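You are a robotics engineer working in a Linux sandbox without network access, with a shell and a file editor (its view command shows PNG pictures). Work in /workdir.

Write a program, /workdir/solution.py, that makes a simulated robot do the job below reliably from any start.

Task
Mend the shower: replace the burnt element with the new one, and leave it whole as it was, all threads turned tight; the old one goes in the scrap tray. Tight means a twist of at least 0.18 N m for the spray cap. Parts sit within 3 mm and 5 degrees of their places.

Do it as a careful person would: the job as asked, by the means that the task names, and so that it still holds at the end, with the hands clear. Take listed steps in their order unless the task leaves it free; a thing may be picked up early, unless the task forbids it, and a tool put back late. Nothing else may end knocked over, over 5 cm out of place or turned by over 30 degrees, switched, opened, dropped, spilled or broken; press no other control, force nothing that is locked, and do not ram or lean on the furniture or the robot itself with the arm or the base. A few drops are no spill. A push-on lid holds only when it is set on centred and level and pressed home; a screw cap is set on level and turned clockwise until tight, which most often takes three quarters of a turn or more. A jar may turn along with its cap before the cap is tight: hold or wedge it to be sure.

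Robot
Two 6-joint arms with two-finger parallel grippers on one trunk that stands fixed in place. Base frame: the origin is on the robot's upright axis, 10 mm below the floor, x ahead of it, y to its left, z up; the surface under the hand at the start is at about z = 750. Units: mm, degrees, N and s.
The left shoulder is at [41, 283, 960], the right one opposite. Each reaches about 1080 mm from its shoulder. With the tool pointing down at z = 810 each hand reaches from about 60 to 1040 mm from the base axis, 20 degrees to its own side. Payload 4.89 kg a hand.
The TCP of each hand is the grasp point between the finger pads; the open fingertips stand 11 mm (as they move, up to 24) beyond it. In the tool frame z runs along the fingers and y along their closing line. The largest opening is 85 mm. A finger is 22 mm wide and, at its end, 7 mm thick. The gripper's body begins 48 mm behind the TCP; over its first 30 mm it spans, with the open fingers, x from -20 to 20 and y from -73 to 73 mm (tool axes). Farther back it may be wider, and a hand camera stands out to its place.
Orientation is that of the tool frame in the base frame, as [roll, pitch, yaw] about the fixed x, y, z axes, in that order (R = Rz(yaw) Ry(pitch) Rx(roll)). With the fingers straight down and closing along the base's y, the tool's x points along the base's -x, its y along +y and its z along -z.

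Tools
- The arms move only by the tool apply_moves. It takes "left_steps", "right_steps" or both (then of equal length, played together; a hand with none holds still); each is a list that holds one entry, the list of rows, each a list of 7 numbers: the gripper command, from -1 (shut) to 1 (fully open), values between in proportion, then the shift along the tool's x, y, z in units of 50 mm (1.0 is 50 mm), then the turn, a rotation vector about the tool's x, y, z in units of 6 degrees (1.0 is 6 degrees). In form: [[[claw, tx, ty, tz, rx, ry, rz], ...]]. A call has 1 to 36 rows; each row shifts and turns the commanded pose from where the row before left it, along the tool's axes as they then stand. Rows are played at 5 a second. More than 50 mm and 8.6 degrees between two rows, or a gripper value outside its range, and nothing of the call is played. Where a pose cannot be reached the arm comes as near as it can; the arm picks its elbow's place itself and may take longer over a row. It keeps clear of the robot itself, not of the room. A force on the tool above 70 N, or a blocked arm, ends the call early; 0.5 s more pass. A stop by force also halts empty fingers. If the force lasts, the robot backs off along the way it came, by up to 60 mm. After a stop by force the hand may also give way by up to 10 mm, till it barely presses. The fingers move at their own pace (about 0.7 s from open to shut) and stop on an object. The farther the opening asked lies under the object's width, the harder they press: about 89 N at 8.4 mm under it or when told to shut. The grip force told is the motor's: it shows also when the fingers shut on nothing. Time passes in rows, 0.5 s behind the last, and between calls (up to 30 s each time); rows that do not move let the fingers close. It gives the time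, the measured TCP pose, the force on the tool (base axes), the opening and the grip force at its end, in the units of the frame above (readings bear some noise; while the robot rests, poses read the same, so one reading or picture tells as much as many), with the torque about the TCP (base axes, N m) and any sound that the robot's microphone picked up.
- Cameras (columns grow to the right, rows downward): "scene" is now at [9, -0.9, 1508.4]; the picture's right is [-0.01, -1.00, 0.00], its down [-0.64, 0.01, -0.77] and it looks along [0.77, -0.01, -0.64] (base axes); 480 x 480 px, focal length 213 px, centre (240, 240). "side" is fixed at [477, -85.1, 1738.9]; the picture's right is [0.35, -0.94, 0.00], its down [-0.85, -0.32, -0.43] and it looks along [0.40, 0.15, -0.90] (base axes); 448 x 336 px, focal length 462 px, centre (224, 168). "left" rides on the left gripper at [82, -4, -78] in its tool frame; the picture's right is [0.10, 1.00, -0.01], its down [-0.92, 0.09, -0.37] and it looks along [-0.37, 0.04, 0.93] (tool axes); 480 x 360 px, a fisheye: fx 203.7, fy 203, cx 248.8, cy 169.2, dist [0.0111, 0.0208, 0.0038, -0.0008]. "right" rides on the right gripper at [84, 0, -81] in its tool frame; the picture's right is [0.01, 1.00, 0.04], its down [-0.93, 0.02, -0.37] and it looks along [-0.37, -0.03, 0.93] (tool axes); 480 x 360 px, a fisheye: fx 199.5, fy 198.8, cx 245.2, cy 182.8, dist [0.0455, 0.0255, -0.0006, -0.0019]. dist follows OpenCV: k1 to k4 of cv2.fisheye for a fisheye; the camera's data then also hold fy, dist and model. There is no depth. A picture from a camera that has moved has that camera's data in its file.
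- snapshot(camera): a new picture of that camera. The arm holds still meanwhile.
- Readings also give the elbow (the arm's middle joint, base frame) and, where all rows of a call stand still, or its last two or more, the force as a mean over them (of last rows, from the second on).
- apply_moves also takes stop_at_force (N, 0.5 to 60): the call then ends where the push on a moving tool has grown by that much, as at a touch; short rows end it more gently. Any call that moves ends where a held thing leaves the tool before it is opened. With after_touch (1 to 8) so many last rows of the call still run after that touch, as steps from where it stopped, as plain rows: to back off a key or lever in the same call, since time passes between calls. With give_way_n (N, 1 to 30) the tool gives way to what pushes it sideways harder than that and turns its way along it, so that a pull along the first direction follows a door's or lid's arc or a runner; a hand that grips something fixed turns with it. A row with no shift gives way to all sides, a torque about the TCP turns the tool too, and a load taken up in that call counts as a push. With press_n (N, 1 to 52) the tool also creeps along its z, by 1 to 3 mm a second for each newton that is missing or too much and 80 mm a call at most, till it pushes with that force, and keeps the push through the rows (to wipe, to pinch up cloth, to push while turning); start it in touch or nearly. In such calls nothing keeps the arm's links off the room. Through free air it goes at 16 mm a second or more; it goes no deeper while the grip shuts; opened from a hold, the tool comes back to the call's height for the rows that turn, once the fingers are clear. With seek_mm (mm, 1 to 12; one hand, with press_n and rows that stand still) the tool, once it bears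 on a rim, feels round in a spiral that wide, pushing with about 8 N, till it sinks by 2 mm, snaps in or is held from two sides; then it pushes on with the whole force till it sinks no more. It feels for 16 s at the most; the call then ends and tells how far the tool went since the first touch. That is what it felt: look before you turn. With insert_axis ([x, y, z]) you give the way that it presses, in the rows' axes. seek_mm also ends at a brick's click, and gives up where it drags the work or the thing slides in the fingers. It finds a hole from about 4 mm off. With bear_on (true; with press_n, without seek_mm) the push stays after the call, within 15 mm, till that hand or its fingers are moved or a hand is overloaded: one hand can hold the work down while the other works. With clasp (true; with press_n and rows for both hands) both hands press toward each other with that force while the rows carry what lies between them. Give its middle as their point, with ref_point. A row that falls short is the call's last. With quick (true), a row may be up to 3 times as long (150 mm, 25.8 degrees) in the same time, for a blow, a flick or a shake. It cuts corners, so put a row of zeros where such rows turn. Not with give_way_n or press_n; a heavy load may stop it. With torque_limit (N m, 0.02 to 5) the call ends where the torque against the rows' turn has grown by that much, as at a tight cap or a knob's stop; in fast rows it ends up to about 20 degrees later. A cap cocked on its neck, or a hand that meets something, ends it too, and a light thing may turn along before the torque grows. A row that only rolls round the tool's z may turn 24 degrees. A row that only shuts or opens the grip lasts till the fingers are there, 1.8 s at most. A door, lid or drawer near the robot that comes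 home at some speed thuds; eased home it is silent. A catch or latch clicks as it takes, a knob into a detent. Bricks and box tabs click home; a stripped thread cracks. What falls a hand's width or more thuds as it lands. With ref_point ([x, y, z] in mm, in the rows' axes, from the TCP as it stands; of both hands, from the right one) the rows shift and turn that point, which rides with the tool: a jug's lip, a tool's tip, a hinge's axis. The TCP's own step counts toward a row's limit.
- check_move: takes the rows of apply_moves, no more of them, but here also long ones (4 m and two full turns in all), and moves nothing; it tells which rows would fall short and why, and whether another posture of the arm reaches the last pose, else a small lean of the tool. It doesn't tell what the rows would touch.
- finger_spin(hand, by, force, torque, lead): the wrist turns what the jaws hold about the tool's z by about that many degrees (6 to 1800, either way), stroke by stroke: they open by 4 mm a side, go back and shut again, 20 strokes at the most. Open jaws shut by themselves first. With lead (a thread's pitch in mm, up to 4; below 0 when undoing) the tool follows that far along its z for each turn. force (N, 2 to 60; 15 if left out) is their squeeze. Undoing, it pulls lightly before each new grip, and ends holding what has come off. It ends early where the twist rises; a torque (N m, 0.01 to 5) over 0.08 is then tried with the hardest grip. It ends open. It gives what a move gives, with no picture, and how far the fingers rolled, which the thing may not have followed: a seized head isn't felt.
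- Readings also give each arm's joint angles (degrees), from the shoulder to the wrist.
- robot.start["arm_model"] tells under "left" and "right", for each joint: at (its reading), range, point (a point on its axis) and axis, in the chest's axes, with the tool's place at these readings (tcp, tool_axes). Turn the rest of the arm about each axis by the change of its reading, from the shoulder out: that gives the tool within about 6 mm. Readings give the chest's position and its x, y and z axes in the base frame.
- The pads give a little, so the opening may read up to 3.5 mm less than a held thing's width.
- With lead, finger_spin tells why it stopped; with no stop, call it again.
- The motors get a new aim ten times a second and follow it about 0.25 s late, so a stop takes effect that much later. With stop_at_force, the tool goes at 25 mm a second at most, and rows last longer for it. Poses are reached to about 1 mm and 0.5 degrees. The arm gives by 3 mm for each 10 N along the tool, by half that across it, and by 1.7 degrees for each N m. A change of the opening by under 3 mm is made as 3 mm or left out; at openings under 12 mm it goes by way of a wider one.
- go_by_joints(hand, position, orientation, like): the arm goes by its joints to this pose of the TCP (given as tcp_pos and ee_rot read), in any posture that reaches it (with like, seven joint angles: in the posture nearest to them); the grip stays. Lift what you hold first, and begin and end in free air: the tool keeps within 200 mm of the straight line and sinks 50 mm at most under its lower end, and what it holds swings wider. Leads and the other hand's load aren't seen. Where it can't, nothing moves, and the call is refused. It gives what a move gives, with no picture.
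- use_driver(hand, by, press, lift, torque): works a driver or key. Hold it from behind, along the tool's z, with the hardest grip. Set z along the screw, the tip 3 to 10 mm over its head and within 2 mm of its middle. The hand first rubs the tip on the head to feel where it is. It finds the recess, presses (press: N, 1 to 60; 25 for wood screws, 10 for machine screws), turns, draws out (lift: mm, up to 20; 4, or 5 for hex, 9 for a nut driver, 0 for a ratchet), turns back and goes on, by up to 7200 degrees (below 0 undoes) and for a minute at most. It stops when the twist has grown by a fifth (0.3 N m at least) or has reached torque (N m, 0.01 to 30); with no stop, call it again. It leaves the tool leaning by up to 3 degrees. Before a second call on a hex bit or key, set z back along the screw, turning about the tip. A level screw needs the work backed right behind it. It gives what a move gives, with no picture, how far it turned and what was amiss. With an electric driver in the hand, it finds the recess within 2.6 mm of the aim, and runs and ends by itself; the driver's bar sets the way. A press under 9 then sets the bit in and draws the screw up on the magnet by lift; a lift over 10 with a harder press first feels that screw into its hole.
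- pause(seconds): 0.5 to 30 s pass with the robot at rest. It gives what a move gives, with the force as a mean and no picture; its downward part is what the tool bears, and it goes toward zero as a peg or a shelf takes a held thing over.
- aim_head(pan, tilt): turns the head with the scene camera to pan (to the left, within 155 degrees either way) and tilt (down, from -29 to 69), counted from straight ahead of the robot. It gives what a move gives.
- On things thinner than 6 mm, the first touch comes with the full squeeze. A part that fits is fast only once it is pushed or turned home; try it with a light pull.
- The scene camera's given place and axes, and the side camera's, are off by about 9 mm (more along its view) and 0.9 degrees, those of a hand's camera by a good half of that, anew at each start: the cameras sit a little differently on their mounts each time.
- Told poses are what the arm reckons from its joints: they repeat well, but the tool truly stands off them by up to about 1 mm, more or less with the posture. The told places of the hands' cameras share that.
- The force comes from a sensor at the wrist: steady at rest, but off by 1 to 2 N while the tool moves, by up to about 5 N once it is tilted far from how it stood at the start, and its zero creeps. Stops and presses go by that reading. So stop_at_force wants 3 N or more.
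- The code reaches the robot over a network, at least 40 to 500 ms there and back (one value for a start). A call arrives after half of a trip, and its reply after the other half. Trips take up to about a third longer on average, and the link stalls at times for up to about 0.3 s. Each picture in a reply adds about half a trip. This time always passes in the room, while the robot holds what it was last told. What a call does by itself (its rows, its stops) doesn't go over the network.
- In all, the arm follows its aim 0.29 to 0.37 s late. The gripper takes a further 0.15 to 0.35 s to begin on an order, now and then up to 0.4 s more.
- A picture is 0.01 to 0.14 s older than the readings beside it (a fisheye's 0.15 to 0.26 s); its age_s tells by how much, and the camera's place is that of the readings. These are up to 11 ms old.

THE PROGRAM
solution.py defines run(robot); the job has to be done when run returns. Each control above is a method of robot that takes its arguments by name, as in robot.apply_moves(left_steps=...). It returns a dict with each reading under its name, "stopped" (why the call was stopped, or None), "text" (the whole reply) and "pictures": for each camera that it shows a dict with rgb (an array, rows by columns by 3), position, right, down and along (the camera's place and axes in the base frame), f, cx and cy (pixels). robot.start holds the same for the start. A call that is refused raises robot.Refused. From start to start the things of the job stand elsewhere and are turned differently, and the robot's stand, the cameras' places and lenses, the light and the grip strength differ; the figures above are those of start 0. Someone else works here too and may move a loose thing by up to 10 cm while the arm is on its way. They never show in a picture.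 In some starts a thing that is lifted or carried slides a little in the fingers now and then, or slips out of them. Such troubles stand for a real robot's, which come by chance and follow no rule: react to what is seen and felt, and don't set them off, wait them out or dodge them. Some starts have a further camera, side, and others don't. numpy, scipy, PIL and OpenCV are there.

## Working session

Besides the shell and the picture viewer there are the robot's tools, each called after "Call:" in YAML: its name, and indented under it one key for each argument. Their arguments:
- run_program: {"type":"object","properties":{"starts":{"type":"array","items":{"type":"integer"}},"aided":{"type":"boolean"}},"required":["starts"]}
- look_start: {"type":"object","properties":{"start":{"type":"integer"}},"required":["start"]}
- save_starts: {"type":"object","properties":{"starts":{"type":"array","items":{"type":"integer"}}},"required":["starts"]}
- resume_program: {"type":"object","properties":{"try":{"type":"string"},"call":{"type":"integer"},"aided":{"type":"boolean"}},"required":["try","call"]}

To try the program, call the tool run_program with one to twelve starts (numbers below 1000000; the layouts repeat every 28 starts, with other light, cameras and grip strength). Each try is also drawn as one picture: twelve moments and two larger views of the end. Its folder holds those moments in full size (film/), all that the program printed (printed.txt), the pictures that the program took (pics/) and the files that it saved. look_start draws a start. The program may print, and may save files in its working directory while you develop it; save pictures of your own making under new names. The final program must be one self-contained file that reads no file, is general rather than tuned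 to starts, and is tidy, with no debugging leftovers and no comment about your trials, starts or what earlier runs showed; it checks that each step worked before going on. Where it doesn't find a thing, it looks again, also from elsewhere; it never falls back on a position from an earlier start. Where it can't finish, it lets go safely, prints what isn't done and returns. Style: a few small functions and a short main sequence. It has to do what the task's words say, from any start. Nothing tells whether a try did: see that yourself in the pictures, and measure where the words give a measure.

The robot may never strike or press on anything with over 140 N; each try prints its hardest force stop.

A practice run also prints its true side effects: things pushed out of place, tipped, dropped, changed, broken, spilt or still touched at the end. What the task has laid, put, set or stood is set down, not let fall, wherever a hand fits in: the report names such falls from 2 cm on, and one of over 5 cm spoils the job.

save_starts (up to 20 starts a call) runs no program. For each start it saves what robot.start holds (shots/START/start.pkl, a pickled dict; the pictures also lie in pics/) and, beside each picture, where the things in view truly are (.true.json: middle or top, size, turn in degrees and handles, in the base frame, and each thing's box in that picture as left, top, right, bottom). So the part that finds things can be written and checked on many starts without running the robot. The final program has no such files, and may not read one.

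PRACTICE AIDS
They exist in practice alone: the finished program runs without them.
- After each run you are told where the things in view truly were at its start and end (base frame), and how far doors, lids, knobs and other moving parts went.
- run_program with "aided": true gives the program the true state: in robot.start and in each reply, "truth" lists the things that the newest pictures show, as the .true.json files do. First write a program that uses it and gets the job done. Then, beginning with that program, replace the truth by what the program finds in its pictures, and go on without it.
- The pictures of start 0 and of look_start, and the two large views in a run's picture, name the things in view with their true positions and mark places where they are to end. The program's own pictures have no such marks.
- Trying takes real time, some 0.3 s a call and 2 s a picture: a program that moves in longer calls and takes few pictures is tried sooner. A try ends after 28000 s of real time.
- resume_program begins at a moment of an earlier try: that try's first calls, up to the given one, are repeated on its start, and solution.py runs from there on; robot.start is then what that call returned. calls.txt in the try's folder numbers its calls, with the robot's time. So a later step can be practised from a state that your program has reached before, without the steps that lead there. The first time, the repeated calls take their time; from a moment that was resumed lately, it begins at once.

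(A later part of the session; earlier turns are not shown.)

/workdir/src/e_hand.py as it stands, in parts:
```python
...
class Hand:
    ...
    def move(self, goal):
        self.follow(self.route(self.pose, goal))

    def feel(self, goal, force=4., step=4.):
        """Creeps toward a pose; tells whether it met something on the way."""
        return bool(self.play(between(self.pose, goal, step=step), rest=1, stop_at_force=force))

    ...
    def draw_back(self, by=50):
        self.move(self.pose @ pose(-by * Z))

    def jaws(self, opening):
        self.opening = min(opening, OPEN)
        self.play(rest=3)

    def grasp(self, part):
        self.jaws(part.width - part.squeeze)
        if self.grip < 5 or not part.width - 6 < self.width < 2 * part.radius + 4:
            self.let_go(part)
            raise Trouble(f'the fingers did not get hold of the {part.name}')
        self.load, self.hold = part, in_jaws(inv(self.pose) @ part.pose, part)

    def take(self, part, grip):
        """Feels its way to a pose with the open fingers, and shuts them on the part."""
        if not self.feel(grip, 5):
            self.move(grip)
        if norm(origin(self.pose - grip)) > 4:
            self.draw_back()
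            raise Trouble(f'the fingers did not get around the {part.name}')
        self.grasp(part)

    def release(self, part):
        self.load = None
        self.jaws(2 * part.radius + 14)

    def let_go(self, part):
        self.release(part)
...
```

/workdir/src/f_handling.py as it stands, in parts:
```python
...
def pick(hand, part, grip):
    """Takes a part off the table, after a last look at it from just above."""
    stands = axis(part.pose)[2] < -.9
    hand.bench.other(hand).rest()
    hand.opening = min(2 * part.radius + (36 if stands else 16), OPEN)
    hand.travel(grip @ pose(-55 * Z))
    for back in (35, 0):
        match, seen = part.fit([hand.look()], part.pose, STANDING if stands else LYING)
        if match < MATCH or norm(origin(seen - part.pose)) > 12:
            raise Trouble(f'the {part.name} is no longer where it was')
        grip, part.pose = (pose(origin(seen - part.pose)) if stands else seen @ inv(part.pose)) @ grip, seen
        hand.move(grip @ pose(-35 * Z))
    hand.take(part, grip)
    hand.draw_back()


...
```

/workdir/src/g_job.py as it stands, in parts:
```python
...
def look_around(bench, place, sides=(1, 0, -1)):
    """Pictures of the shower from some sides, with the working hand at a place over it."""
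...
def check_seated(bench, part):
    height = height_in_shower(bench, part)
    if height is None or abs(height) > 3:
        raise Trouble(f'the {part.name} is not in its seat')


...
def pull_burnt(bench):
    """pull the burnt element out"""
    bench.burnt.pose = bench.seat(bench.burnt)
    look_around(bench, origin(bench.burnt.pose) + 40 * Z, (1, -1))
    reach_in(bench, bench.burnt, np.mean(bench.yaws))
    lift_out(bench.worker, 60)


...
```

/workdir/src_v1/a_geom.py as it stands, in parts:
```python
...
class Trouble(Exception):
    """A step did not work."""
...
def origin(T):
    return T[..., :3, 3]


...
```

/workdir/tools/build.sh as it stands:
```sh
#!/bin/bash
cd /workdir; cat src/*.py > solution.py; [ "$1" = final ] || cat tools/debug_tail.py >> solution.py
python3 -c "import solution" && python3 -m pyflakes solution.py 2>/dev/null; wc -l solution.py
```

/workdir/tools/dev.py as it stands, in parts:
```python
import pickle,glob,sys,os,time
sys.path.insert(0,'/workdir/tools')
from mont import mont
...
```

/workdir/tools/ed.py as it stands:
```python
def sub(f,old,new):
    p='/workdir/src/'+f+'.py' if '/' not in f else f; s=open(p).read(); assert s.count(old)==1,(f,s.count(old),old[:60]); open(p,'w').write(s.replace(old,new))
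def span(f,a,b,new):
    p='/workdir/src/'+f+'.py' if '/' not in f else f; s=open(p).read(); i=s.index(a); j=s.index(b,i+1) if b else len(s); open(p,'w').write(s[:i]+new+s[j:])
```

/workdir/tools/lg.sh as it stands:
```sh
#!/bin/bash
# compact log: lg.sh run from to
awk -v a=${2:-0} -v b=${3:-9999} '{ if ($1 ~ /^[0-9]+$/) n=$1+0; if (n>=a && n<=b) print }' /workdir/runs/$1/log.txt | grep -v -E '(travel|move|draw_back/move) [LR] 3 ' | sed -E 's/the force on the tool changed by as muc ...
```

```bash
cd /workdir && tools/lg.sh 017_start1 30 400 170 | grep -v SNAP | head -330
```

```text
31 t48 survey_table/survey/move L 12 [599.7 330.1 1130.6] [-140.2 -0.2 -179.9] F [-0.4 0.6 -0.1] Tz 0.06 w 85.1 g 0.1 
34 t52 survey_table/survey/move R 12 [600. -330.2 1130.3] [140.1 0.1 -179.8] F [-1.5 -0.7 0.9] Tz -0.1 w 85.1 g 0.0 
 > table_height 736.5
36 t62 measure_shower/rest/travel L 10 [480.1 400.4 1124.8] [179.8 0.3 179.8] F [-0.2 0. -0.2] Tz 0.01 w 85.1 g 0.1 
38 t67 measure_shower/look_at/travel R 17 [910.4 -200.7 989.3] [-179.7 0. 149.6] F [0.4 -0.2 0. ] Tz -0.02 w 85.1 g 0.0 
 > free_yaws (np.int64(-120), np.int64(120))
41 t73 measure_shower/look_around/travel R 19 [850.5 -166.5 911.4] [-179.8 -0.3 -90.1] F [0.5 -0.4 -0.1] Tz -0.01 w 85.1 g 0.0 
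44 t79 measure_shower/look_around/travel R 16 [849.8 -166.6 910.2] [-179.9 -0.2 -179.8] F [0.1 -0.2 0.1] Tz -0.01 w 85.1 g 0.0 
47 t84 measure_shower/look_around/travel R 16 [849.7 -166.7 912. ] [180. 0. 89.9] F [0.3 -0.2 0. ] Tz -0.01 w 85.1 g 0.1 
 > table_height 736.5
 > fit_holes [849.7 -167.3 866.3] ax[0. 0. -90.] size 0.956
 > fit new element 0.76 mid [921.1 -382.4 748.9] ax[-1.7 88.3 0. ] d [0. 0.6 0.6] [1.7 0. 0. ]
 > fit new element 0.66 mid [921.3 -390. 748.9] ax[0.7 -89.3 0. ] d [0. -0.8 7. ] [0.7 0. 0. ]
 > fit new element 0.35 mid [917.5 -372.1 763.7] ax[0. 0. -90.] d [3. 10.9 0. ] [0. 0. 0.]
 > find new element 0.76 mid [921.1 -382.4 748.9] ax[-1.7 88.3 0. ]
50 t100 remove_cap/height_in_shower/look_around/travel R 28 [850. -167.4 906.2] [-179.9 0.1 -90. ] F [0. -0.1 -0.1] Tz 0.0 w 85.1 g 0.0 
52 t107 remove_cap/height_in_shower/look_around/travel R 29 [849.7 -167.3 905.8] [-179.9 0.1 89.8] F [0.3 -0.1 0.4] Tz -0.01 w 85.1 g 0.1 
 > fit_holes [849.7 -167.3 866.4] ax[0. 0. -90.] size 0.956
 > fit spray cap 1.17 mid [849.7 -167.3 836.3] ax[0. 0. -90.] d [0. 0. -0.1] [0. 0. -14.4]
 > height_in_shower spray cap 0.07470957438147252
55 t111 remove_cap/unscrew/reach_in/travel R 9 [850. -167.2 903.5] [179.9 0. 60.3] F [0. -0.1 0.4] Tz -0.01 w 81.2 g 0.1 
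57 t116 remove_cap/unscrew/reach_in/take/feel R 15 {'saf': 5} [849.6 -167.5 849.9] [179.9 0.2 59.9] F [-0.2 -0.2 0.6] Tz 0.0 w 81.2 g 0.1 
59 t120 remove_cap/unscrew/reach_in/take/grasp/jaws R 3 [849.7 -167.6 851.2] [-179.8 -0.3 60.3] F [-0.1 -0.1 0. ] Tz -0.02 w 51.5 g 15.7 
60 t128 remove_cap/unscrew/twist R 35 [849.7 -167. 853. ] [-179.9 -0.3 -59.8] F [-0.4 -0.2 -3.5] Tz -0.04 w 51.5 g 16.2 
61 t129 remove_cap/unscrew/holds_fast/feel R 9 {'saf': 5} [849.7 -167. 853. ] [-179.8 -0.3 -59.8] F [-0.5 -0.5 -1.5] Tz -0.02 w 51.5 g 16.7 STOP row 4 force 
62 t131 remove_cap/unscrew/regrip/release/jaws R 3 [849.7 -167. 853. ] [-179.8 -0.3 -59.8] F [0.2 -0.6 -0.2] Tz -0.02 w 66.4 g 0.1 
63 t138 remove_cap/unscrew/regrip/move R 33 [849.8 -167. 853. ] [179.9 0.3 59.9] F [0.3 -0.2 -0.1] Tz 0.0 w 66.4 g 0.0 
65 t141 remove_cap/unscrew/regrip/grasp/jaws R 3 [849.8 -167.2 852.9] [179.8 -0.2 59.9] F [2. -0.9 0.6] Tz -0.04 w 51.5 g 16.5 
66 t149 remove_cap/unscrew/twist R 35 [850.1 -167.2 855.6] [179.9 -0.2 -60. ] F [0.3 -0.6 -0.5] Tz -0.01 w 51.5 g 15.4 
67 t151 remove_cap/unscrew/holds_fast/feel R 9 {'saf': 5} [850.2 -167.2 862.8] [179.9 -0.2 -60.1] F [0.1 -0.3 -0.9] Tz -0.01 w 51.5 g 16.2 
68 t156 remove_cap/unscrew/lift_out/feel R 18 {'saf': 10} [850.2 -166.7 910.3] [179.9 -0.2 -60.1] F [0.1 -0.4 -1. ] Tz -0.03 w 51.5 g 16.2 
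69 t160 remove_cap/park/set_down/bring/travel R 21 [599.8 -350.4 823.4] [-179.8 -0.2 -179.9] F [0.1 -0.6 0. ] Tz -0.03 w 51.5 g 16.1 
 > fit_holes [599.7 -350.1 836.3] ax[0. -0.2 -89.8] size 0.956
 > fit spray cap 1.20 mid [599.7 -350.2 806.2] ax[0. -0.2 -89.8] d [0.1 0.4 -0. ] [-0. 0. -14.4]
 > inspect False [-0. 0. -15.3] ax[-0.2 0. 89.8]
74 t167 remove_cap/park/set_down/lower/feel R 10 {'saf': 4.0} [600.1 -350.2 787.4] [179.7 -0.2 -179.9] F [0.2 -0.3 0. ] Tz 0.0 w 51.5 g 16.5 
75 t170 remove_cap/park/set_down/lower/feel R 16 {'saf': 4.0} [600.4 -350.4 780.8] [179.8 -0.2 -179.9] F [0.1 -0.3 0.9] Tz 0.0 w 51.5 g 16.5 STOP row 9 force 
76 t171 remove_cap/park/set_down/let_go/release/jaws R 3 [599.3 -350.2 780.8] [-179.7 -0.2 -179.9] F [0.3 -0.6 0.4] Tz -0.03 w 66.4 g 0.1 
77 t173 remove_cap/park/set_down/let_go/draw_back/move R 4 [600.2 -350.5 830.9] [-179.7 -0.2 -179.9] F [0.5 -0.6 -0.4] Tz 0.01 w 66.4 g 0.1 
79 t179 remove_cup/height_in_shower/look_around/travel R 18 [850.1 -167.7 899.1] [179.7 0.2 -90.4] F [0.3 -0.5 0.4] Tz -0.03 w 85.1 g 0.0 
82 t186 remove_cup/height_in_shower/look_around/travel R 27 [850.1 -167.5 899. ] [-179.7 0. 90.3] F [0.1 -0.6 -0.2] Tz -0.01 w 85.1 g 0.0 
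 > fit heating cup 0.71 mid [849.7 -167.3 831.1] ax[0. 0. -90.] d [0. 0. 1.6] [0. 0. 0.]
 > height_in_shower heating cup -1.625
85 t192 remove_cup/reach_in/travel R 16 [849.4 -167.3 895.2] [-179.7 0.2 -179.8] F [0.2 -0.5 0.3] Tz -0.02 w 64.4 g 0.0 
87 t196 remove_cup/reach_in/take/feel R 14 {'saf': 5} [849.8 -167.6 845.8] [-179.7 -0.3 179.7] F [0.5 -0.6 -0.1] Tz -0.04 w 64.4 g 0.0 
90 t202 remove_cup/reach_in/take/grasp/jaws R 3 [849.4 -167.6 845.3] [179.9 -0.1 -179.9] F [0.2 -0.4 0. ] Tz -0.02 w 35.6 g 15.7 
91 t206 remove_cup/lift_out/feel R 20 {'saf': 25} [849.6 -167.7 901.2] [179.8 0.2 -179.9] F [0. -0.2 -0.2] Tz -0.04 w 35.6 g 16.2 
92 t211 remove_cup/park/set_down/bring/travel R 21 [598. -528.9 817.9] [-179.8 -0.3 179.7] F [0.5 -0.4 0. ] Tz -0.03 w 35.6 g 15.7 
 > fit heating cup 0.74 mid [599. -529.5 803.2] ax[0.3 -0. -89.7] d [0.7 -0.1 -0. ] [0. 0. 0.]
 > inspect False [-0.3 0. -12.1] ax[-0.1 0. 89.9]
97 t218 remove_cup/park/set_down/lower/feel R 10 {'saf': 4.0} [599.8 -529.7 783.6] [179.9 -0.1 -179.7] F [0.2 -0.5 0.3] Tz -0.03 w 35.6 g 15.5 
98 t220 remove_cup/park/set_down/lower/feel R 17 {'saf': 4.0} [600.2 -530. 777. ] [179.9 -0.1 179.9] F [0.4 -0.5 0.3] Tz -0.01 w 35.6 g 15.7 STOP row 9 force 
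99 t222 remove_cup/park/set_down/let_go/release/jaws R 3 [600.1 -530. 777. ] [179.9 -0.1 179.9] F [0.3 -0.4 0.2] Tz -0.01 w 50.7 g 0.0 
100 t224 remove_cup/park/set_down/let_go/draw_back/move R 4 [599.9 -529.8 826.7] [179.9 -0.1 179.9] F [0.7 -0.4 -0.3] Tz -0.04 w 50.7 g 0.0 
102 t230 pull_burnt/look_around/travel R 21 [850.2 -167.5 894.3] [-179.9 -0.1 -89.9] F [0.3 -0.5 0.3] Tz -0.01 w 84.8 g 0.1 
105 t237 pull_burnt/look_around/travel R 27 [849.4 -167.3 892.9] [179.9 -0.1 89.8] F [0.1 -0.7 0.1] Tz -0.01 w 84.8 g 0.1 
107 t242 pull_burnt/reach_in/travel R 16 [849.3 -167.7 891.3] [179.9 -0.1 -180. ] F [0.3 -0.5 0.2] Tz -0.01 w 50.1 g 0.0 
109 t245 pull_burnt/reach_in/take/feel R 8 {'saf': 5} [849.5 -167.6 863.6] [179.9 -0.1 -180. ] F [0.1 -0.3 0.2] Tz 0.01 w 50.1 g 0.1 
112 t250 pull_burnt/reach_in/take/grasp/jaws R 3 [849.2 -167.3 863.5] [-179.8 0.3 -180. ] F [0.4 1.2 0.2] Tz 0.0 w 21.6 g 53.7 
113 t254 pull_burnt/lift_out/feel R 17 {'saf': 60} [849.6 -167.3 909.6] [-179.7 0.3 -180. ] F [0.2 -0.6 -0.3] Tz -0.02 w 21.6 g 54.1 ['heard: pop']
114 t257 scrap_burnt/look_at/travel R 12 [915.5 19.1 906.9] [164.9 -0.4 120.1] F [-0.1 0.3 0.3] Tz -0.01 w 21.6 g 53.6 
117 t266 scrap_burnt/set_down/bring/travel R 35 [879.4 106.8 819.8] [-180. -54.4 -20.1] F [1.1 2.4 0.1] Tz -0.32 w 21.6 g 54.1 
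 > inspect False [-0.5 0. 10.6] ax[0.3 0. 89.7]
121 t273 scrap_burnt/set_down/lower/feel R 10 {'saf': 4.0} [878.4 107.6 786. ] [180. -54.4 -20.2] F [0.8 2.7 0.5] Tz -0.29 w 21.6 g 53.8 
122 t275 scrap_burnt/set_down/lower/feel R 17 {'saf': 4.0} [878.3 107.8 783.4] [180. -54.9 -20.1] F [1.2 2.4 1.4] Tz -0.32 w 21.6 g 53.8 STOP row 6 force 
123 t276 scrap_burnt/set_down/let_go/release/jaws R 3 [878.4 107.8 783.6] [179.6 -54.4 -19.8] F [1. 2.4 0.5] Tz -0.31 w 39.2 g 0.0 
124 t278 scrap_burnt/set_down/let_go/draw_back/move R 4 [840. 120.7 812.6] [-180. -54.6 -20. ] F [1.1 2.7 0.6] Tz -0.35 w 39.2 g 0.1 
126 t282 scrap_burnt/look_at/travel R 11 [821.3 115.7 868.6] [-166.7 -7.5 -30.8] F [-0.2 0.4 -0.2] Tz -0.05 w 39.2 g 0.0 
129 t288 measure_socket/look_around/travel R 16 [849.1 -167.5 866.1] [180. 0.3 -90.2] F [0.4 -0.7 0.3] Tz -0.03 w 85.1 g 0.0 
132 t293 measure_socket/look_around/travel R 16 [849.7 -167.4 866.2] [179.8 -0.1 -179.6] F [0.5 -0.6 0.4] Tz -0.02 w 85.1 g 0.1 
135 t298 measure_socket/look_around/travel R 16 [849.3 -167.1 866.5] [-179.9 0.2 90. ] F [0.4 -0.7 0.3] Tz -0.03 w 85.1 g 0.0 
 > fit_socket 0.922 [849.8 -167.2 805.4] ax[0. 0. -90.] hd 80 guess [849.7 -167.3 806.4] ax[-0. -0. -90.]
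138 t304 fit_element/fetch/locate/look_at/travel R 16 [920.6 -452. 868.9] [179.6 0.1 90. ] F [0.3 -0.5 0.2] Tz -0.05 w 85.1 g 0.0 
 > fit new element 0.77 mid [921.1 -383.3 748.3] ax[-3.4 86.6 0. ] d [0. 0. 0.6] [3.4 0. 0. ]
 > fit new element 0.48 mid [921.4 -390.5 748.3] ax[4.3 -85.7 0. ] d [0. -0.3 6.6] [4.3 0. 0. ]
 > fit new element 0.59 mid [921.7 -396.3 763.1] ax[0. 0. -90.] d [-0.6 -12.4 0. ] [0. 0. 0.]
 > find new element 0.77 mid [921.1 -383.3 748.3] ax[-3.4 86.6 0. ]
141 t309 fit_element/fetch/pick/travel R 7 [916. -382.7 817.7] [176. 0.5 93.3] F [0.5 0. 0.2] Tz -0.02 w 41.2 g 0.1 
 > fit new element 0.83 mid [921.2 -382.9 748.3] ax[-2.2 87.8 0. ] d [0. 0.1 0.4] [-1.2 0. 0. ]
 > fit new element 0.83 mid [921.1 -382.9 748.3] ax[-2.4 87.6 0. ] d [0. -0.1 0. ] [0.2 0. 0. ]
149 t318 fit_element/fetch/pick/take/feel R 10 {'saf': 5} [920.4 -383.3 764.1] [176. 0.5 92.6] F [0.1 -0.2 0.3] Tz -0.03 w 41.2 g 0.0 
152 t323 fit_element/fetch/pick/take/grasp/jaws R 3 [919. -381.1 763.3] [176. 0.5 92.1] F [0.7 -0.1 0.5] Tz -0.01 w 20.4 g 53.7 
153 t324 fit_element/fetch/pick/draw_back/move R 4 [916.2 -381.3 813.5] [176. 0.5 92.1] F [0.1 -0.1 -0.7] Tz -0.02 w 20.4 g 53.5 
155 t332 fit_element/fetch/pass_over_table/set_down/bring/travel R 26 [657.4 9.5 804.7] [179.6 0.5 -179.9] F [0.6 -0.1 0.2] Tz 0.0 w 20.4 g 53.7 
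 > fit new element 0.83 mid [660.3 9.5 788.5] ax[-86.5 0.6 3.5] d [-0.2 0.1 -0. ] [-0.7 3.5 -0. ]
 > inspect False [-28.9 -0.3 17.3] ax[86. 0.7 -4. ]
160 t338 fit_element/fetch/pass_over_table/set_down/lower/feel R 10 {'saf': 4.0} [656.9 10.3 770.2] [179.8 3.9 -179.3] F [0.3 0.1 0.4] Tz 0.0 w 20.4 g 53.4 
161 t341 fit_element/fetch/pass_over_table/set_down/lower/feel R 17 {'saf': 4.0} [657. 10.7 764.4] [179.8 3.9 -179.3] F [0.3 -0.2 1.1] Tz -0.01 w 20.4 g 53.6 STOP row 9 f
162 t342 fit_element/fetch/pass_over_table/set_down/let_go/release/jaws R 3 [657. 10.7 764.4] [179.8 3.9 -179.3] F [0.6 0. 0.5] Tz -0.02 w 38.9 g 0.1 
163 t344 fit_element/fetch/pass_over_table/set_down/let_go/draw_back/move R 4 [653.8 10.2 814.3] [179.8 3.9 -179.3] F [0.4 -0.3 -0.4] Tz -0.03 w 38.9 g 0.0 
164 t349 fit_element/fetch/locate/rest/travel R 24 [478.5 -399.2 1124.5] [-179.9 0.3 179.8] F [0.5 -0.1 0.1] Tz -0.02 w 38.9 g 0.1 
166 t356 fit_element/fetch/locate/look_at/travel L 23 [729.7 10.1 870.1] [-179.9 0.1 179.8] F [0.6 -0.6 0.5] Tz 0.0 w 85.1 g 0.0 
 > fit new element 0.78 mid [660.3 12.2 748.3] ax[-89.5 -0.5 0. ] d [0. -0.2 1. ] [0.5 0. 0. ]
 > fit new element 0.51 mid [668.6 12.3 748.3] ax[89.4 0.6 0. ] d [0. 0.1 7.3] [0.6 0. 0. ]
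 > fit new element 0.63 mid [672.7 12.6 763.1] ax[0. 0. -90.] d [-11.5 0.2 0. ] [0. 0. 0.]
 > find new element 0.78 mid [660.3 12.2 748.3] ax[-89.5 -0.5 0. ]
169 t361 fit_element/fetch/pick/travel L 7 [659.3 12.5 816.8] [179.7 -0.2 -179.7] F [0.4 -0.2 0.2] Tz 0.01 w 41.2 g 0.0 
 > fit new element 0.83 mid [659.4 12.3 748.3] ax[-89.8 0.2 0. ] d [0. 0.2 0.9] [-0.7 0. 0. ]
 > fit new element 0.83 mid [659.4 12.4 748.3] ax[-90. -0. 0.] d [0. 0.1 -0. ] [0.2 0. 0. ]
177 t371 fit_element/fetch/pick/take/feel L 10 {'saf': 5} [658.1 11.5 762.6] [-179.8 -0.1 -179.7] F [0.9 -0.3 0.6] Tz 0.0 w 41.2 g 0.1 
180 t375 fit_element/fetch/pick/take/grasp/jaws L 3 [658.8 12.2 762.4] [179.7 -0.1 179.7] F [0.7 -0.4 0. ] Tz 0.0 w 20.4 g 53.8 
181 t377 fit_element/fetch/pick/draw_back/move L 4 [658.7 12.2 812.5] [179.7 -0.1 179.7] F [0.9 -0.4 -0.8] Tz -0.01 w 20.4 g 54.0 
 > meeting_place [620. -60. 875.8]
182 t381 fit_element/fetch/hand_over/bring/travel L 17 [619.8 -49.9 886.2] [179.5 44.9 89.8] F [0.8 0. -0.1] Tz -0.08 w 20.4 g 53.6 
 > fit new element 0.78 mid [621.2 -61. 877.3] ax[-0.5 49. -41. ] d [0.9 1.1 -0. ] [0.3 4.1 -0. ]
 > inspect False [-27.9 1.2 15.2] ax[86. -0.3 -4. ]
187 t389 fit_element/fetch/hand_over/travel R 16 [621.1 -136.6 954.6] [134.8 0. 179.9] F [-1.6 -0.7 1.2] Tz -0.15 w 42.8 g 0.1 
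190 t395 fit_element/fetch/hand_over/take/feel R 19 {'saf': 5} [620.7 -87.4 903.6] [134.8 0. 179.9] F [-1.8 -0.9 1.6] Tz -0.16 w 42.8 g 0.1 
193 t400 fit_element/fetch/hand_over/take/grasp/jaws R 3 [620. -87.3 902.9] [134.7 0.1 180. ] F [-1.7 0.2 2.9] Tz -0.17 w 22.1 g 54.2 
194 t401 fit_element/fetch/hand_over/release/jaws L 3 [618.8 -50. 884.8] [179.8 49.1 89.9] F [0.2 -0.1 0.8] Tz -0.01 w 38.9 g 0.1 
195 t403 fit_element/fetch/hand_over/draw_back/move L 5 [618.1 10.3 936.9] [179.8 49.1 89.9] F [-0.1 -0.1 0.5] Tz 0.03 w 38.9 g 0.0 
 > meeting_place [620. -60. 875.8]
197 t409 fit_element/measure_element/travel R 16 [620.4 -125.4 921.2] [-179.7 54.9 -89.6] F [-1.8 -0.4 1.4] Tz -0.2 w 22.1 g 53.4 
199 t412 fit_element/measure_element/travel L 5 [619.7 5.9 922.1] [-179.9 54.8 90. ] F [0. 0.2 1.5] Tz 0.02 w 85.1 g 0.1 
203 t418 fit_element/measure_element/show_foot/move L 4 [620.4 -31.2 895.3] [179.4 55.1 89.3] F [-0.5 0.4 1. ] Tz 0.09 w 85.1 g 0.1 
 > fit new element 0.74 mid [621.6 -75.9 886.1] ax[3.3 53.2 -36.6] d [-0.3 -1.8 -0. ] [3.2 1.2 0. ]
206 t425 fit_element/measure_element/show_foot/move R 25 [620.2 -107.1 908.5] [179.7 -54.9 90.8] F [-1.6 -0.8 1.6] Tz -0.18 w 22.1 g 53.5 
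 > fit new element 0.76 mid [620.6 -74.7 888.6] ax[-2.1 53.2 -36.8] d [2.2 0.3 0. ] [2.3 -2. -0. ]
 > fit new element 0.86 mid [619.5 -75.2 887.4] ax[-2.6 54.7 -35.2] d [0. -0. 0.3] [0. 0. 0.]
212 t430 fit_element/measure_element/show_foot/move R 4 [620.4 -111.8 898.4] [179.5 -66.1 90.5] F [-1.8 -0.7 2. ] Tz -0.18 w 22.1 g 53.9 
214 t433 fit_element/measure_element/show_foot/move L 4 [620.3 -28.4 890.4] [-179.2 65.9 90.6] F [-0.7 -0.1 0.8] Tz 0.11 w 85.1 g 0.1 
 > fit new element 0.80 mid [620.2 -76.3 885.6] ax[-2.9 65.8 -24. ] d [0.3 1.7 -0. ] [0. 0. 0.]
217 t436 fit_element/measure_element/draw_back/move L 4 [620. 17.2 910.6] [179.3 66.1 89.5] F [0.2 0.1 0.3] Tz -0.02 w 85.1 g 0.1 
219 t442 fit_element/measure_element/rest/travel L 19 [480.4 399. 1127.6] [179.6 -0.2 -180. ] F [0.7 -0.9 0.3] Tz -0.01 w 85.1 g 0.1 
 > measure_element [1.2 0.6 11. ] ax[-0.1 -2.7 87.2] roll 102.18775919411004
221 t448 fit_element/bring/travel R 20 [851.3 -168.1 901.4] [177.2 -0.1 -177.4] F [0. -0.7 0. ] Tz -0.02 w 22.1 g 53.7 
 > fit new element 0.85 mid [850.3 -166.9 862.1] ax[1.7 0.2 -88.3] d [-0.3 0.1 -0. ] [-0.1 -1.7 -0. ]
 > inspect False [1.2 0.7 11. ] ax[-0.1 -2.6 87.4]
226 t454 fit_element/lower/feel R 7 {'saf': 4.0} [850.6 -168.8 876.6] [177.2 0. -177.4] F [0.1 -0.1 0.1] Tz -0.02 w 22.1 g 54.0 
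227 t458 fit_element/lower/feel R 16 {'saf': 4.0} [850.7 -168.2 862.1] [177.7 0. -177.4] F [0.4 -0.5 2.7] Tz -0.03 w 22.1 g 53.6 
228 t461 fit_element R 10 {'press_n': 30} [851.2 -167.9 860.8] [177.9 0.1 -177.5] F [-2.5 -2.8 29.4] Tz -0.03 w 22.1 g 53.2 ['heard: snap']
229 t463 fit_element R 5 {'press_n': 1} [851.1 -168. 860.8] [177.9 0.1 -177.4] F [3.2 0.3 0.7] Tz 0.0 w 22.1 g 54.1 
230 t464 fit_element/holds_fast/feel R 9 {'saf': 5} [851.1 -167.9 860.8] [177.9 0. -177.4] F [0.7 -0.2 0. ] Tz -0.02 w 22.1 g 53.3 STOP row 4 force 
231 t466 fit_element/let_go/release/jaws R 3 [849.9 -168. 860.9] [177.6 -0.3 -177.5] F [0.2 -0.5 0.2] Tz -0.03 w 39.2 g 0.0 
232 t467 fit_element/let_go/draw_back/move R 4 [851. -170. 911.1] [177.6 -0.3 -177.5] F [0.1 -0.6 0.1] Tz -0.01 w 39.2 g 0.1 
234 t473 fit_element/check_seated/height_in_shower/look_around/travel R 15 [849.7 -167.5 891.9] [-179.8 0.2 -90.1] F [0.2 -0.1 0.4] Tz -0.02 w 84.8 g 0.0 
237 t481 fit_element/check_seated/height_in_shower/look_around/travel R 27 [849.6 -167.6 891.5] [-179.9 -0.2 90.1] F [0.3 -0.4 0.4] Tz -0.04 w 84.8 g 0.1 
 > fit new element 0.79 mid [849.8 -167.2 822.9] ax[0. 0. -90.] d [-0. 0. 1.7] [0. 0. 0.]
 > height_in_shower new element -1.65625
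240 t487 fit_cup/fetch/locate/look_at/travel R 21 [600.1 -600.3 882.9] [179.8 0.1 90.1] F [0. -0.5 0.4] Tz -0.04 w 84.8 g 0.0 
 > fit heating cup 0.48 mid [599.7 -533.8 754. ] ax[38. 52. 0.] d [0. -0. -1.2] [7. 0. 0.]
 > fit heating cup 0.48 mid [596.7 -535.7 754. ] ax[-44.7 -45.3 0. ] d [0. 0.8 4.6] [0.3 0. 0. ]
 > fit heating cup 0.93 mid [600.8 -530. 762.1] ax[0. 0. -90.] d [-0.2 3. 0. ] [0. 0. 0.]
 > find heating cup 0.93 mid [600.8 -530. 762.1] ax[0. 0. -90.]
243 t493 fit_cup/fetch/pick/travel R 16 [601.1 -529.4 831.5] [-180. 0.1 -179.9] F [0.2 -0.4 0.2] Tz -0.03 w 72.8 g 0.1 
 > fit heating cup 0.90 mid [601.1 -530. 762.1] ax[0. 0. -90.] d [-0.4 -0. 0. ] [0. 0. 0.]
 > fit heating cup 0.88 mid [600.9 -529.8 762.1] ax[0. 0. -90.] d [0.2 0.3 0. ] [0. 0. 0.]
251 t502 fit_cup/fetch/pick/take/feel R 10 {'saf': 5} [601.1 -530.1 776.7] [-180. 0.1 -179.9] F [0.2 -0.1 0.6] Tz -0.02 w 72.8 g 0.0 
254 t507 fit_cup/fetch/pick/take/grasp/jaws R 3 [600.1 -529.4 776.8] [180. 0.1 -179.9] F [0.4 -0.5 0.1] Tz -0.04 w 35.6 g 16.0 
255 t508 fit_cup/fetch/pick/draw_back/move R 4 [599.9 -529.2 827. ] [-179.8 0.1 -179.9] F [0.4 -0.4 -0.1] Tz -0.06 w 35.6 g 15.5 
256 t514 fit_cup/bring/travel R 22 [850.5 -169.2 909.5] [179.8 0.2 179.6] F [0.4 -0.4 0.3] Tz -0.04 w 35.6 g 16.1 
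 > fit heating cup 0.76 mid [849.4 -166.6 893.7] ax[0.1 0.2 -89.8] d [0.8 0.3 -0. ] [0. 0. 0.]
 > inspect False [-0.9 0. -11.6] ax[0.1 0. 89.9]
261 t521 fit_cup/lower/feel R 13 {'saf': 4.0} [849.6 -167.4 864.4] [179.7 -0.1 179.7] F [0.2 -0.3 0.7] Tz -0.04 w 35.6 g 16.1 
262 t526 fit_cup/lower/feel R 22 {'saf': 4.0} [849.9 -167.4 845.2] [180. 0.6 179.7] F [0.3 -0.2 1.2] Tz -0.06 w 35.6 g 16.1 STOP row 22 force 
263 t528 fit_cup/let_go/release/jaws R 3 [849.9 -167.4 845.2] [180. 0.6 179.7] F [0.2 -0.2 0.7] Tz -0.05 w 50.7 g 0.0 
264 t529 fit_cup/let_go/draw_back/move R 4 [849.2 -167.4 894.7] [180. 0.6 179.7] F [0. 0. -0.1] Tz -0.04 w 50.7 g 0.2 
266 t534 fit_cup/check_seated/height_in_shower/look_around/travel R 16 [849.9 -167.3 897.5] [-179.9 0.2 -89.9] F [-0.3 -0.2 0.4] Tz -0.03 w 84.8 g 0.0 
269 t542 fit_cup/check_seated/height_in_shower/look_around/travel R 27 [850.4 -167. 898.6] [179.8 0. 89.7] F [0.1 -0.1 0.4] Tz -0.04 w 84.8 g 0.1 
 > fit heating cup 0.70 mid [849.8 -167.2 831.4] ax[0. 0. -90.] d [-0. 0. 0.2] [0. 0. 0.]
 > height_in_shower heating cup -0.20000000000004547
272 t548 fit_cap/fetch/locate/look_at/travel R 16 [599.7 -420.1 885.6] [-179.7 -0.3 89.7] F [0. -0.3 0.5] Tz -0.02 w 84.8 g 0.2 
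 > find spray cap 1.08 mid [599.5 -350.3 766. ] ax[0. 0. -90.]
275 t553 fit_cap/fetch/pick/travel R 16 [599.4 -350.2 835.2] [179.7 0.1 179.8] F [0.3 -0.5 0.3] Tz -0.02 w 84.8 g 0.0 
 > fit_holes [599.5 -350.1 796.1] ax[0. 0. -90.] size 0.956
 > fit spray cap 1.24 mid [599.5 -350.1 766. ] ax[0. 0. -90.] d [-0.1 0.2 -0. ] [0. 0. 1.3]
 > fit_holes [599.3 -350.1 796.1] ax[0. 0. -90.] size 0.956
 > fit spray cap 1.36 mid [599.3 -350.1 766. ] ax[0. 0. -90.] d [0.1 0. -0. ] [0. 0. 0.4]
283 t563 fit_cap/fetch/pick/take/feel R 10 {'saf': 5} [599.1 -350.1 780.1] [-179.9 0.1 -179.8] F [0.1 -0.2 0.4] Tz -0.02 w 84.8 g 0.0 
286 t568 fit_cap/fetch/pick/take/grasp/jaws R 3 [600.2 -350.5 780. ] [-179.9 0.1 -179.8] F [0.1 -0.1 0.9] Tz -0.04 w 51.5 g 16.0 
287 t570 fit_cap/fetch/pick/draw_back/move R 4 [600. -350.3 830.7] [-179.8 0.3 -179.8] F [0.1 0. -0.7] Tz -0.06 w 51.5 g 15.9 
289 t576 fit_cap/bring/travel R 24 [849.5 -167.2 918.4] [-179.8 0.1 -59.9] F [0.1 0.1 0.1] Tz -0.02 w 51.5 g 15.8 
 > fit_holes [850. -166.9 935.7] ax[-0.3 -0.4 -89.5] size 0.956
 > fit spray cap 1.14 mid [849.8 -167.2 905.6] ax[-0.3 -0.4 -89.5] d [0.5 0.1 -0. ] [0. -0. -14.2]
 > inspect False [0.8 0. -16.1] ax[0.1 0. 89.9]
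294 t585 fit_cap/lower/feel R 15 {'saf': 4.0} [849.4 -165.9 866.3] [-180. 0.2 -60.1] F [0.1 -0.4 0.2] Tz -0.01 w 51.5 g 15.5 
295 t588 fit_cap/lower/feel R 16 {'saf': 4.0} [849.2 -166.4 854.1] [179.9 0.2 -59.6] F [0.3 -0.3 0.6] Tz -0.01 w 51.5 g 15.9 STOP row 13 force 
296 t596 fit_cap/twist R 35 {'press_n': 5, 'torque_limit': 0.3} [849.2 -168.1 852.1] [179.9 0.2 60.5] F [-0.6 -2.7 4.2] Tz -0.01 w 51.5 g 15.9 
297 t598 fit_cap/regrip/release/jaws R 3 [849.2 -168.2 852.1] [179.9 0.2 60.5] F [0.5 -0.4 0.1] Tz -0.03 w 66.4 g 0.1 
298 t605 fit_cap/regrip/move R 32 [849. -167.2 849.3] [180. 0.1 -60.2] F [0.3 -0.2 0. ] Tz -0.04 w 66.4 g 0.0 
300 t608 fit_cap/regrip/grasp/jaws R 3 [850.1 -167.5 852.5] [179.7 -0.4 -60.3] F [-0.9 -1.1 0.6] Tz 0.0 w 51.5 g 16.2 
301 t616 fit_cap/twist R 35 {'press_n': 5, 'torque_limit': 0.3} [850. -167.2 850.6] [179.8 -0.4 60. ] F [-0.5 -3.4 4. ] Tz 0.01 w 51.5 g 16.3 
302 t618 fit_cap/regrip/release/jaws R 3 [850. -167.3 850.7] [179.8 -0.4 60. ] F [-0.1 -0.4 0.3] Tz -0.02 w 66.4 g 0.1 
303 t625 fit_cap/regrip/move R 33 [849.7 -166.4 848.4] [-179.7 0.2 -59.9] F [0. -0.3 -0.2] Tz -0.02 w 66.4 g 0.0 
305 t628 fit_cap/regrip/grasp/jaws R 3 [849.5 -166.8 850.2] [180. -0.3 -60. ] F [-0.1 0. -0.2] Tz -0.03 w 51.2 g 16.4 
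306 t633 fit_cap/twist R 35 {'press_n': 5, 'torque_limit': 0.3} [851.4 -167.9 849. ] [-179.9 -0.3 155.2] F [2.1 -0.9 0.2] Tz -0.26 w 51.2 g 17.7 STOP row 21 the torque gr
307 t635 fit_cap/tighten/regrip/release/jaws R 3 [851.2 -167.7 849. ] [180. -0.3 155.5] F [0. -0.1 0. ] Tz -0.04 w 66.9 g 0.0 
308 t637 fit_cap/tighten/regrip/move R 6 [849.3 -167. 848.5] [-180. 0.2 -180. ] F [-0.2 -0.2 -0.1] Tz -0.03 w 66.9 g 0.1 
310 t640 fit_cap/tighten/regrip/grasp/jaws R 3 [849.5 -167.3 849.6] [-179.9 -0.3 180. ] F [0. -2.1 0.1] Tz -0.03 w 52.1 g 18.9 
311 t641 fit_cap/tighten/twist R 3 [849.6 -167.3 849.6] [-179.9 -0.3 179.9] F [0.1 -0.8 -0.2] Tz 0.19 w 52.1 g 18.4 
312 t643 fit_cap/tighten/twist R 3 [849.6 -167.3 849.6] [-179.9 -0.3 178.6] F [0.4 -0.2 -0.1] Tz 0.18 w 52.1 g 18.7 
313 t644 fit_cap/tighten/twist R 3 [849.6 -167.3 849.6] [-179.9 -0.4 178.3] F [0.3 -0.5 -0.2] Tz 0.31 w 52.1 g 18.8 
314 t645 fit_cap/tighten/twist R 3 [849.6 -167.3 849.6] [-179.9 -0.4 178.2] F [0.2 -0.8 -0.3] Tz 0.76 w 52.1 g 18.9 
315 t647 fit_cap/let_go/release/jaws R 3 [849.6 -167.3 849.6] [-179.9 -0.4 176.7] F [0.2 -0.5 -0.3] Tz -0.03 w 67.2 g 0.0 
316 t648 fit_cap/let_go/draw_back/move R 4 [849.3 -167.2 899.3] [-179.9 -0.4 176.7] F [0.1 -0.8 -0.6] Tz -0.05 w 67.2 g 0.1 
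318 t654 fit_cap/check_seated/height_in_shower/look_around/travel R 18 [850.2 -166.9 904.6] [-180. -0.2 -89.9] F [0.1 -0.3 -0.3] Tz -0.02 w 85.1 g 0.1 
321 t662 fit_cap/check_seated/height_in_shower/look_around/travel R 29 [849.3 -166.9 905. ] [179.8 0.2 89.8] F [0.1 -0.1 0.2] Tz -0.03 w 85.1 g 0.1 
 > fit_holes [849.3 -167.1 865. ] ax[0. 0. -90.] size 0.956
 > fit spray cap 1.25 mid [849.3 -167.1 834.9] ax[0. 0. -90.] d [-0. -0.5 0.2] [0. 0. 28.6]
 > height_in_shower spray cap -0.15543667475378697
324 t668 stand_clear/rest/travel R 21 [482.8 -403.6 1126.2] [179.6 0. -179.9] F [0.4 -0.5 -0.3] Tz -0.04 w 85.1 g 0.1 
```

```bash
cd /workdir && cat > /tmp/e1.py <<'EOF'
import sys; sys.path.insert(0,'/workdir/tools')
from ed import *
span('e_hand','    def take(self','    def release(','''    def take(self, part, grip):
        """Feels its way to a pose with the open fingers, narrower if they meet something, and shuts them on the part."""
        for opening in (self.opening, 2 * part.radius + 3):
            self.jaws(opening)
            if not self.feel(grip, 5):
                self.move(grip)
                break
            self.draw_back(2.5)
        if norm(origin(self.pose - grip)) > 10:
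            self.draw_back()
            raise Trouble(f'the fingers did not get around the {part.name}')
        self.grasp(part)

''')
sub('f_handling','(36 if stands else 16)','(36 if stands else 10)')
sub('f_handling','for back in (35, 0):','for _ in range(2):')
sub('g_job','abs(height) > 3','not -4.5 < height < 2.5')
sub('g_job','tries=2','tries=3')
sub('g_job','    look_around(bench, origin(bench.burnt.pose) + 40 * Z, (1, -1))\n','')
EOF
python3 /tmp/e1.py && tools/build.sh
```

```text
1404 solution.py
```

Call:
run_program:
  starts: [13,14,15,16,19,21,22,23,25,6,10,27]
  aided: true

```text
start 13: the program ran to its end; ended at 646 s after 301 calls; force stops 0; side effects: none; picture: runs/018_start13/film.png
truly, at the start (base frame, mm): new element middle [743.0, -160.0, 763.0], turned -141.0 degrees; spray cap middle [828.0, 17.0, 859.0], turned 132.0 degrees; scrap top [798.0, 311.0, 753.0], turned -92.0 degrees; scrap tray middle [798.0, 311.0, 764.0], turned -92.0 degrees; cotton pad pack middle [663.0, 56.0, 842.0], turned 108.0 degrees
truly, at the end (base frame, mm): new element middle [828.0, 17.0, 845.0], turned -89.0 degrees; spray cap middle [828.0, 17.0, 857.0], turned -80.0 degrees; burnt element middle [806.0, 314.0, 766.0], turned 7.0 degrees; scrap top [798.0, 311.0, 753.0], turned -92.0 degrees
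The shower is mended.
calls 301 real 458 s cpu 21 s

start 14: the program ran to its end; ended at 554 s after 221 calls; force stops 0; side effects: none; picture: runs/018_start14/film.png
truly, at the start (base frame, mm): new element middle [877.0, -139.0, 743.0], turned -171.0 degrees; spray cap middle [906.0, 130.0, 828.0], turned -82.0 degrees; scrap top [869.0, 420.0, 735.0], turned -81.0 degrees; cotton pad pack middle [725.0, 238.0, 823.0], turned 153.0 degrees; scrap tray middle [869.0, 420.0, 746.0], turned -81.0 degrees
truly, at the end (base frame, mm): heating cup middle [661.0, 100.0, 757.0], turned -81.0 degrees; new element middle [598.0, 23.0, 743.0], turned -173.0 degrees; spray cap middle [630.0, 370.0, 760.0], turned 163.0 degrees; burnt element middle [863.0, 423.0, 747.0], turned 69.0 degrees; scrap top [869.0, 420.0, 735.0], turned -81.0 degrees; cotton pad pack middle [725.0, 238.0, 823.0], turned 153.0 degrees; scrap tray middle [869.0, 420.0, 746.0], turned -81.0 degrees; hand torch middle [920.0, 679.0, 814.0], turned -136.0 degrees; wooden block middle [945.0, -87.0, 740.0], turned -94.0 degrees; dish soap bottle middle [1004.0, -277.0, 828.0], turned -166.0 degrees
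Trying to plug the new element in: the left arm was stopped in row 5 (left hand): the held thing left the tool; the commanded pose is now the measured one.
Trying to plug the new element in: the new element was not seen in the fingers.
Trying to plug the new element in: the new element was not seen in the fingers.
Trying to take the hands away: the new element did not come to rest where it should.
Trying to take the hands away: the new element did not come to rest where it should.
Trying to take the hands away: the new element did not come to rest where it should.
Not done: plug the new element in, put the heating cup back, screw the spray cap on
calls 221 real 373 s cpu 22 s

start 15: the program ran to its end; ended at 772 s after 342 calls; force stops 0; side effects: none; picture: runs/018_start15/film.png
truly, at the start (base frame, mm): new element middle [759.0, -321.0, 757.0], turned -125.0 degrees; spray cap middle [830.0, -20.0, 842.0], turned -7.0 degrees; scrap top [869.0, 273.0, 749.0], turned -104.0 degrees; wooden block middle [763.0, -242.0, 773.0], turned 138.0 degrees
truly, at the end (base frame, mm): heating cup middle [831.0, -20.0, 838.0], turned -97.0 degrees; new element middle [830.0, -20.0, 831.0], turned 84.0 degrees; spray cap middle [830.0, -20.0, 842.0], turned 91.0 degrees; burnt element middle [869.0, 269.0, 761.0], turned 114.0 degrees; scrap top [869.0, 273.0, 749.0], turned -104.0 degrees
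The shower is mended.
calls 342 real 528 s cpu 23 s

start 16: the program ran to its end; ended at 705 s after 296 calls; force stops 0; side effects: none; picture: runs/018_start16/film.png
truly, at the start (base frame, mm): new element middle [804.0, -2.0, 758.0], turned -95.0 degrees; spray cap middle [856.0, 224.0, 855.0], turned 27.0 degrees; scrap top [801.0, 475.0, 749.0], turned -89.0 degrees; tallow tub middle [590.0, 423.0, 841.0], turned 107.0 degrees; glued pipe middle [711.0, 210.0, 800.0], turned 15.0 degrees
truly, at the end (base frame, mm): new element middle [856.0, 224.0, 842.0], turned -79.0 degrees; spray cap middle [856.0, 224.0, 854.0], turned 130.0 degrees; burnt element middle [794.0, 486.0, 762.0], turned -7.0 degrees; scrap top [801.0, 475.0, 749.0], turned -89.0 degrees; tallow tub middle [590.0, 423.0, 841.0], turned 107.0 degrees; glued pipe middle [711.0, 210.0, 800.0], turned 15.0 degrees
The shower is mended.
calls 296 real 486 s cpu 22 s

start 19: the program ran to its end; ended at 658 s after 305 calls; force stops 0; side effects: none; picture: runs/018_start19/film.png
truly, at the start (base frame, mm): new element middle [740.0, -271.0, 745.0], turned -91.0 degrees; spray cap middle [841.0, -122.0, 832.0], turned 56.0 degrees; scrap top [870.0, 168.0, 738.0], turned -84.0 degrees; glued pipe middle [633.0, 175.0, 789.0], turned -43.0 degrees; wooden block middle [840.0, -378.0, 757.0], turned -88.0 degrees
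truly, at the end (base frame, mm): heating cup middle [841.0, -122.0, 827.0], turned -99.0 degrees; new element middle [841.0, -122.0, 820.0], turned 83.0 degrees; spray cap middle [841.0, -122.0, 831.0], turned -16.0 degrees; burnt element middle [872.0, 165.0, 750.0], turned 132.0 degrees; scrap top [870.0, 168.0, 738.0], turned -84.0 degrees; glued pipe middle [633.0, 175.0, 789.0], turned -43.0 degrees
The shower is mended.
calls 305 real 463 s cpu 22 s

start 21: the program ran to its end; ended at 675 s after 293 calls; force stops 0; side effects: none; picture: runs/018_start21/film.png
truly, at the start (base frame, mm): new element middle [882.0, -395.0, 744.0], turned 31.0 degrees; spray cap middle [885.0, -190.0, 831.0], turned -99.0 degrees; scrap top [936.0, 72.0, 736.0], turned -114.0 degrees
truly, at the end (base frame, mm): heating cup middle [603.0, -561.0, 758.0], turned -105.0 degrees; new element middle [885.0, -190.0, 820.0], turned 85.0 degrees; spray cap middle [661.0, -410.0, 762.0], turned 135.0 degrees; burnt element middle [932.0, 73.0, 748.0], turned 70.0 degrees; scrap top [936.0, 72.0, 736.0], turned -114.0 degrees
Trying to put the heating cup back: the heating cup did not go down into its seat.
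Trying to put the heating cup back: the heating cup did not go down into its seat.
Trying to put the heating cup back: the heating cup did not go down into its seat.
Not done: put the heating cup back, screw the spray cap on
calls 293 real 494 s cpu 22 s

start 22: the program ran to its end; ended at 841 s after 372 calls; force stops 0; side effects: none; picture: runs/018_start22/film.png
truly, at the start (base frame, mm): new element middle [733.0, -205.0, 757.0], turned 162.0 degrees; spray cap middle [832.0, -25.0, 853.0], turned -91.0 degrees; scrap top [850.0, 220.0, 747.0], turned -78.0 degrees; hand torch middle [656.0, 203.0, 827.0], turned -71.0 degrees; cotton pad pack middle [693.0, 20.0, 836.0], turned 81.0 degrees; wooden block middle [809.0, -258.0, 754.0], turned -97.0 degrees
truly, at the end (base frame, mm): heating cup middle [832.0, -25.0, 849.0], turned -95.0 degrees; new element middle [832.0, -25.0, 841.0], turned 90.0 degrees; spray cap middle [832.0, -25.0, 853.0], turned 1.0 degrees; burnt element middle [852.0, 217.0, 761.0], turned -89.0 degrees; scrap top [850.0, 220.0, 747.0], turned -78.0 degrees; hand torch middle [656.0, 203.0, 827.0], turned -71.0 degrees; citric acid beaker middle [747.0, 455.0, 789.0], turned 91.0 degrees
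The shower is mended.
calls 372 real 597 s cpu 23 s

start 23: the program ran to its end; ended at 784 s after 331 calls; force stops 0; side effects: none; picture: runs/018_start23/film.png
truly, at the start (base frame, mm): new element middle [781.0, -386.0, 760.0], turned 99.0 degrees; spray cap middle [844.0, -55.0, 860.0], turned 92.0 degrees; scrap top [858.0, 224.0, 751.0], turned -102.0 degrees; dish soap bottle middle [652.0, 268.0, 845.0], turned 26.0 degrees; citric acid beaker middle [692.0, 34.0, 792.0], turned -67.0 degrees; scrap tray middle [858.0, 224.0, 762.0], turned -102.0 degrees
truly, at the end (base frame, mm): heating cup middle [844.0, -55.0, 855.0], turned -95.0 degrees; new element middle [844.0, -55.0, 846.0], turned 86.0 degrees; spray cap middle [844.0, -55.0, 859.0], turned 117.0 degrees; burnt element middle [894.0, 227.0, 765.0], turned -11.0 degrees; scrap top [858.0, 224.0, 751.0], turned -102.0 degrees; dish soap bottle middle [652.0, 268.0, 845.0], turned 26.0 degrees
The shower is mended.
calls 331 real 509 s cpu 23 s

start 25: the program ran to its end; ended at 496 s after 218 calls; force stops 0; side effects: none; picture: runs/018_start25/film.png
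truly, at the start (base frame, mm): new element middle [764.0, -333.0, 743.0], turned -85.0 degrees; spray cap middle [838.0, -166.0, 839.0], turned -96.0 degrees; scrap top [852.0, 94.0, 734.0], turned -87.0 degrees; hair cream tub middle [649.0, -496.0, 806.0], turned -57.0 degrees
truly, at the end (base frame, mm): heating cup middle [630.0, -80.0, 759.0], turned -97.0 degrees; new element middle [764.0, -333.0, 743.0], turned -85.0 degrees; spray cap middle [600.0, -230.0, 763.0], turned 23.0 degrees; burnt element middle [838.0, 96.0, 747.0], turned 71.0 degrees; scrap top [852.0, 94.0, 734.0], turned -87.0 degrees; hair cream tub middle [649.0, -496.0, 806.0], turned -57.0 degrees
Trying to plug the new element in: the fingers did not get around the new element.
Trying to plug the new element in: the fingers did not get around the new element.
Trying to plug the new element in: the fingers did not get around the new element.
Not done: plug the new element in, put the heating cup back, screw the spray cap on
calls 218 real 323 s cpu 20 s

start 6: the program ran to its end; ended at 717 s after 315 calls; force stops 0; side effects: none; picture: runs/018_start6/film.png
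truly, at the start (base frame, mm): new element middle [740.0, -205.0, 746.0], turned 129.0 degrees; spray cap middle [849.0, -148.0, 834.0], turned 45.0 degrees; scrap top [902.0, 110.0, 738.0], turned -94.0 degrees; wooden block middle [814.0, -415.0, 743.0], turned -71.0 degrees; hair cream tub middle [684.0, 187.0, 809.0], turned 177.0 degrees
truly, at the end (base frame, mm): heating cup middle [850.0, -148.0, 830.0], turned -104.0 degrees; new element middle [849.0, -148.0, 822.0], turned -105.0 degrees; spray cap middle [849.0, -148.0, 833.0], turned 58.0 degrees; burnt element middle [896.0, 112.0, 750.0], turned 167.0 degrees; scrap top [902.0, 111.0, 738.0], turned -94.0 degrees; hair cream tub middle [684.0, 187.0, 809.0], turned 177.0 degrees; tallow tub middle [805.0, 400.0, 829.0], turned 103.0 degrees
Trying to plug the new element in: the new element is no longer where it was.
The shower is mended.
calls 315 real 512 s cpu 24 s

start 10: the program ran to its end; ended at 649 s after 295 calls; force stops 0; side effects: none; picture: runs/018_start10/film.png
truly, at the start (base frame, mm): new element middle [695.0, -278.0, 749.0], turned -5.0 degrees; spray cap middle [861.0, -110.0, 839.0], turned 46.0 degrees; scrap top [904.0, 134.0, 741.0], turned -94.0 degrees; dish soap bottle middle [675.0, 129.0, 834.0], turned -171.0 degrees; glued pipe middle [700.0, -89.0, 792.0], turned -101.0 degrees
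truly, at the end (base frame, mm): heating cup middle [862.0, -110.0, 834.0], turned -100.0 degrees; new element middle [861.0, -110.0, 827.0], turned 83.0 degrees; spray cap middle [861.0, -110.0, 838.0], turned 114.0 degrees; burnt element middle [866.0, 149.0, 753.0], turned -16.0 degrees; scrap top [904.0, 134.0, 741.0], turned -94.0 degrees
The shower is mended.
calls 295 real 466 s cpu 22 s

start 27: the program ran to its end; ended at 432 s after 173 calls; force stops 0; side effects: none; picture: runs/018_start27/film.png
truly, at the start (base frame, mm): new element middle [817.0, -356.0, 742.0], turned 26.0 degrees; spray cap middle [827.0, -102.0, 829.0], turned 147.0 degrees; scrap top [862.0, 185.0, 735.0], turned -76.0 degrees; tallow tub middle [603.0, -444.0, 826.0], turned 39.0 degrees; spray bottle middle [676.0, -4.0, 866.0], turned -146.0 degrees; dish soap bottle middle [646.0, -198.0, 828.0], turned 32.0 degrees
truly, at the end (base frame, mm): heating cup middle [960.0, -559.0, 757.0], turned -180.0 degrees; new element middle [817.0, -356.0, 742.0], turned 26.0 degrees; spray cap middle [840.0, -590.0, 760.0], turned 8.0 degrees; burnt element middle [863.0, 187.0, 747.0], turned -120.0 degrees; scrap top [862.0, 185.0, 735.0], turned -76.0 degrees; tallow tub middle [603.0, -444.0, 826.0], turned 39.0 degrees; dish soap bottle middle [646.0, -198.0, 828.0], turned 32.0 degrees
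Trying to plug the new element in: there is no room to take the new element.
Trying to plug the new element in: there is no room to take the new element.
Trying to plug the new element in: there is no room to take the new element.
Not done: plug the new element in, put the heating cup back, screw the spray cap on
calls 173 real 284 s cpu 19 s
```

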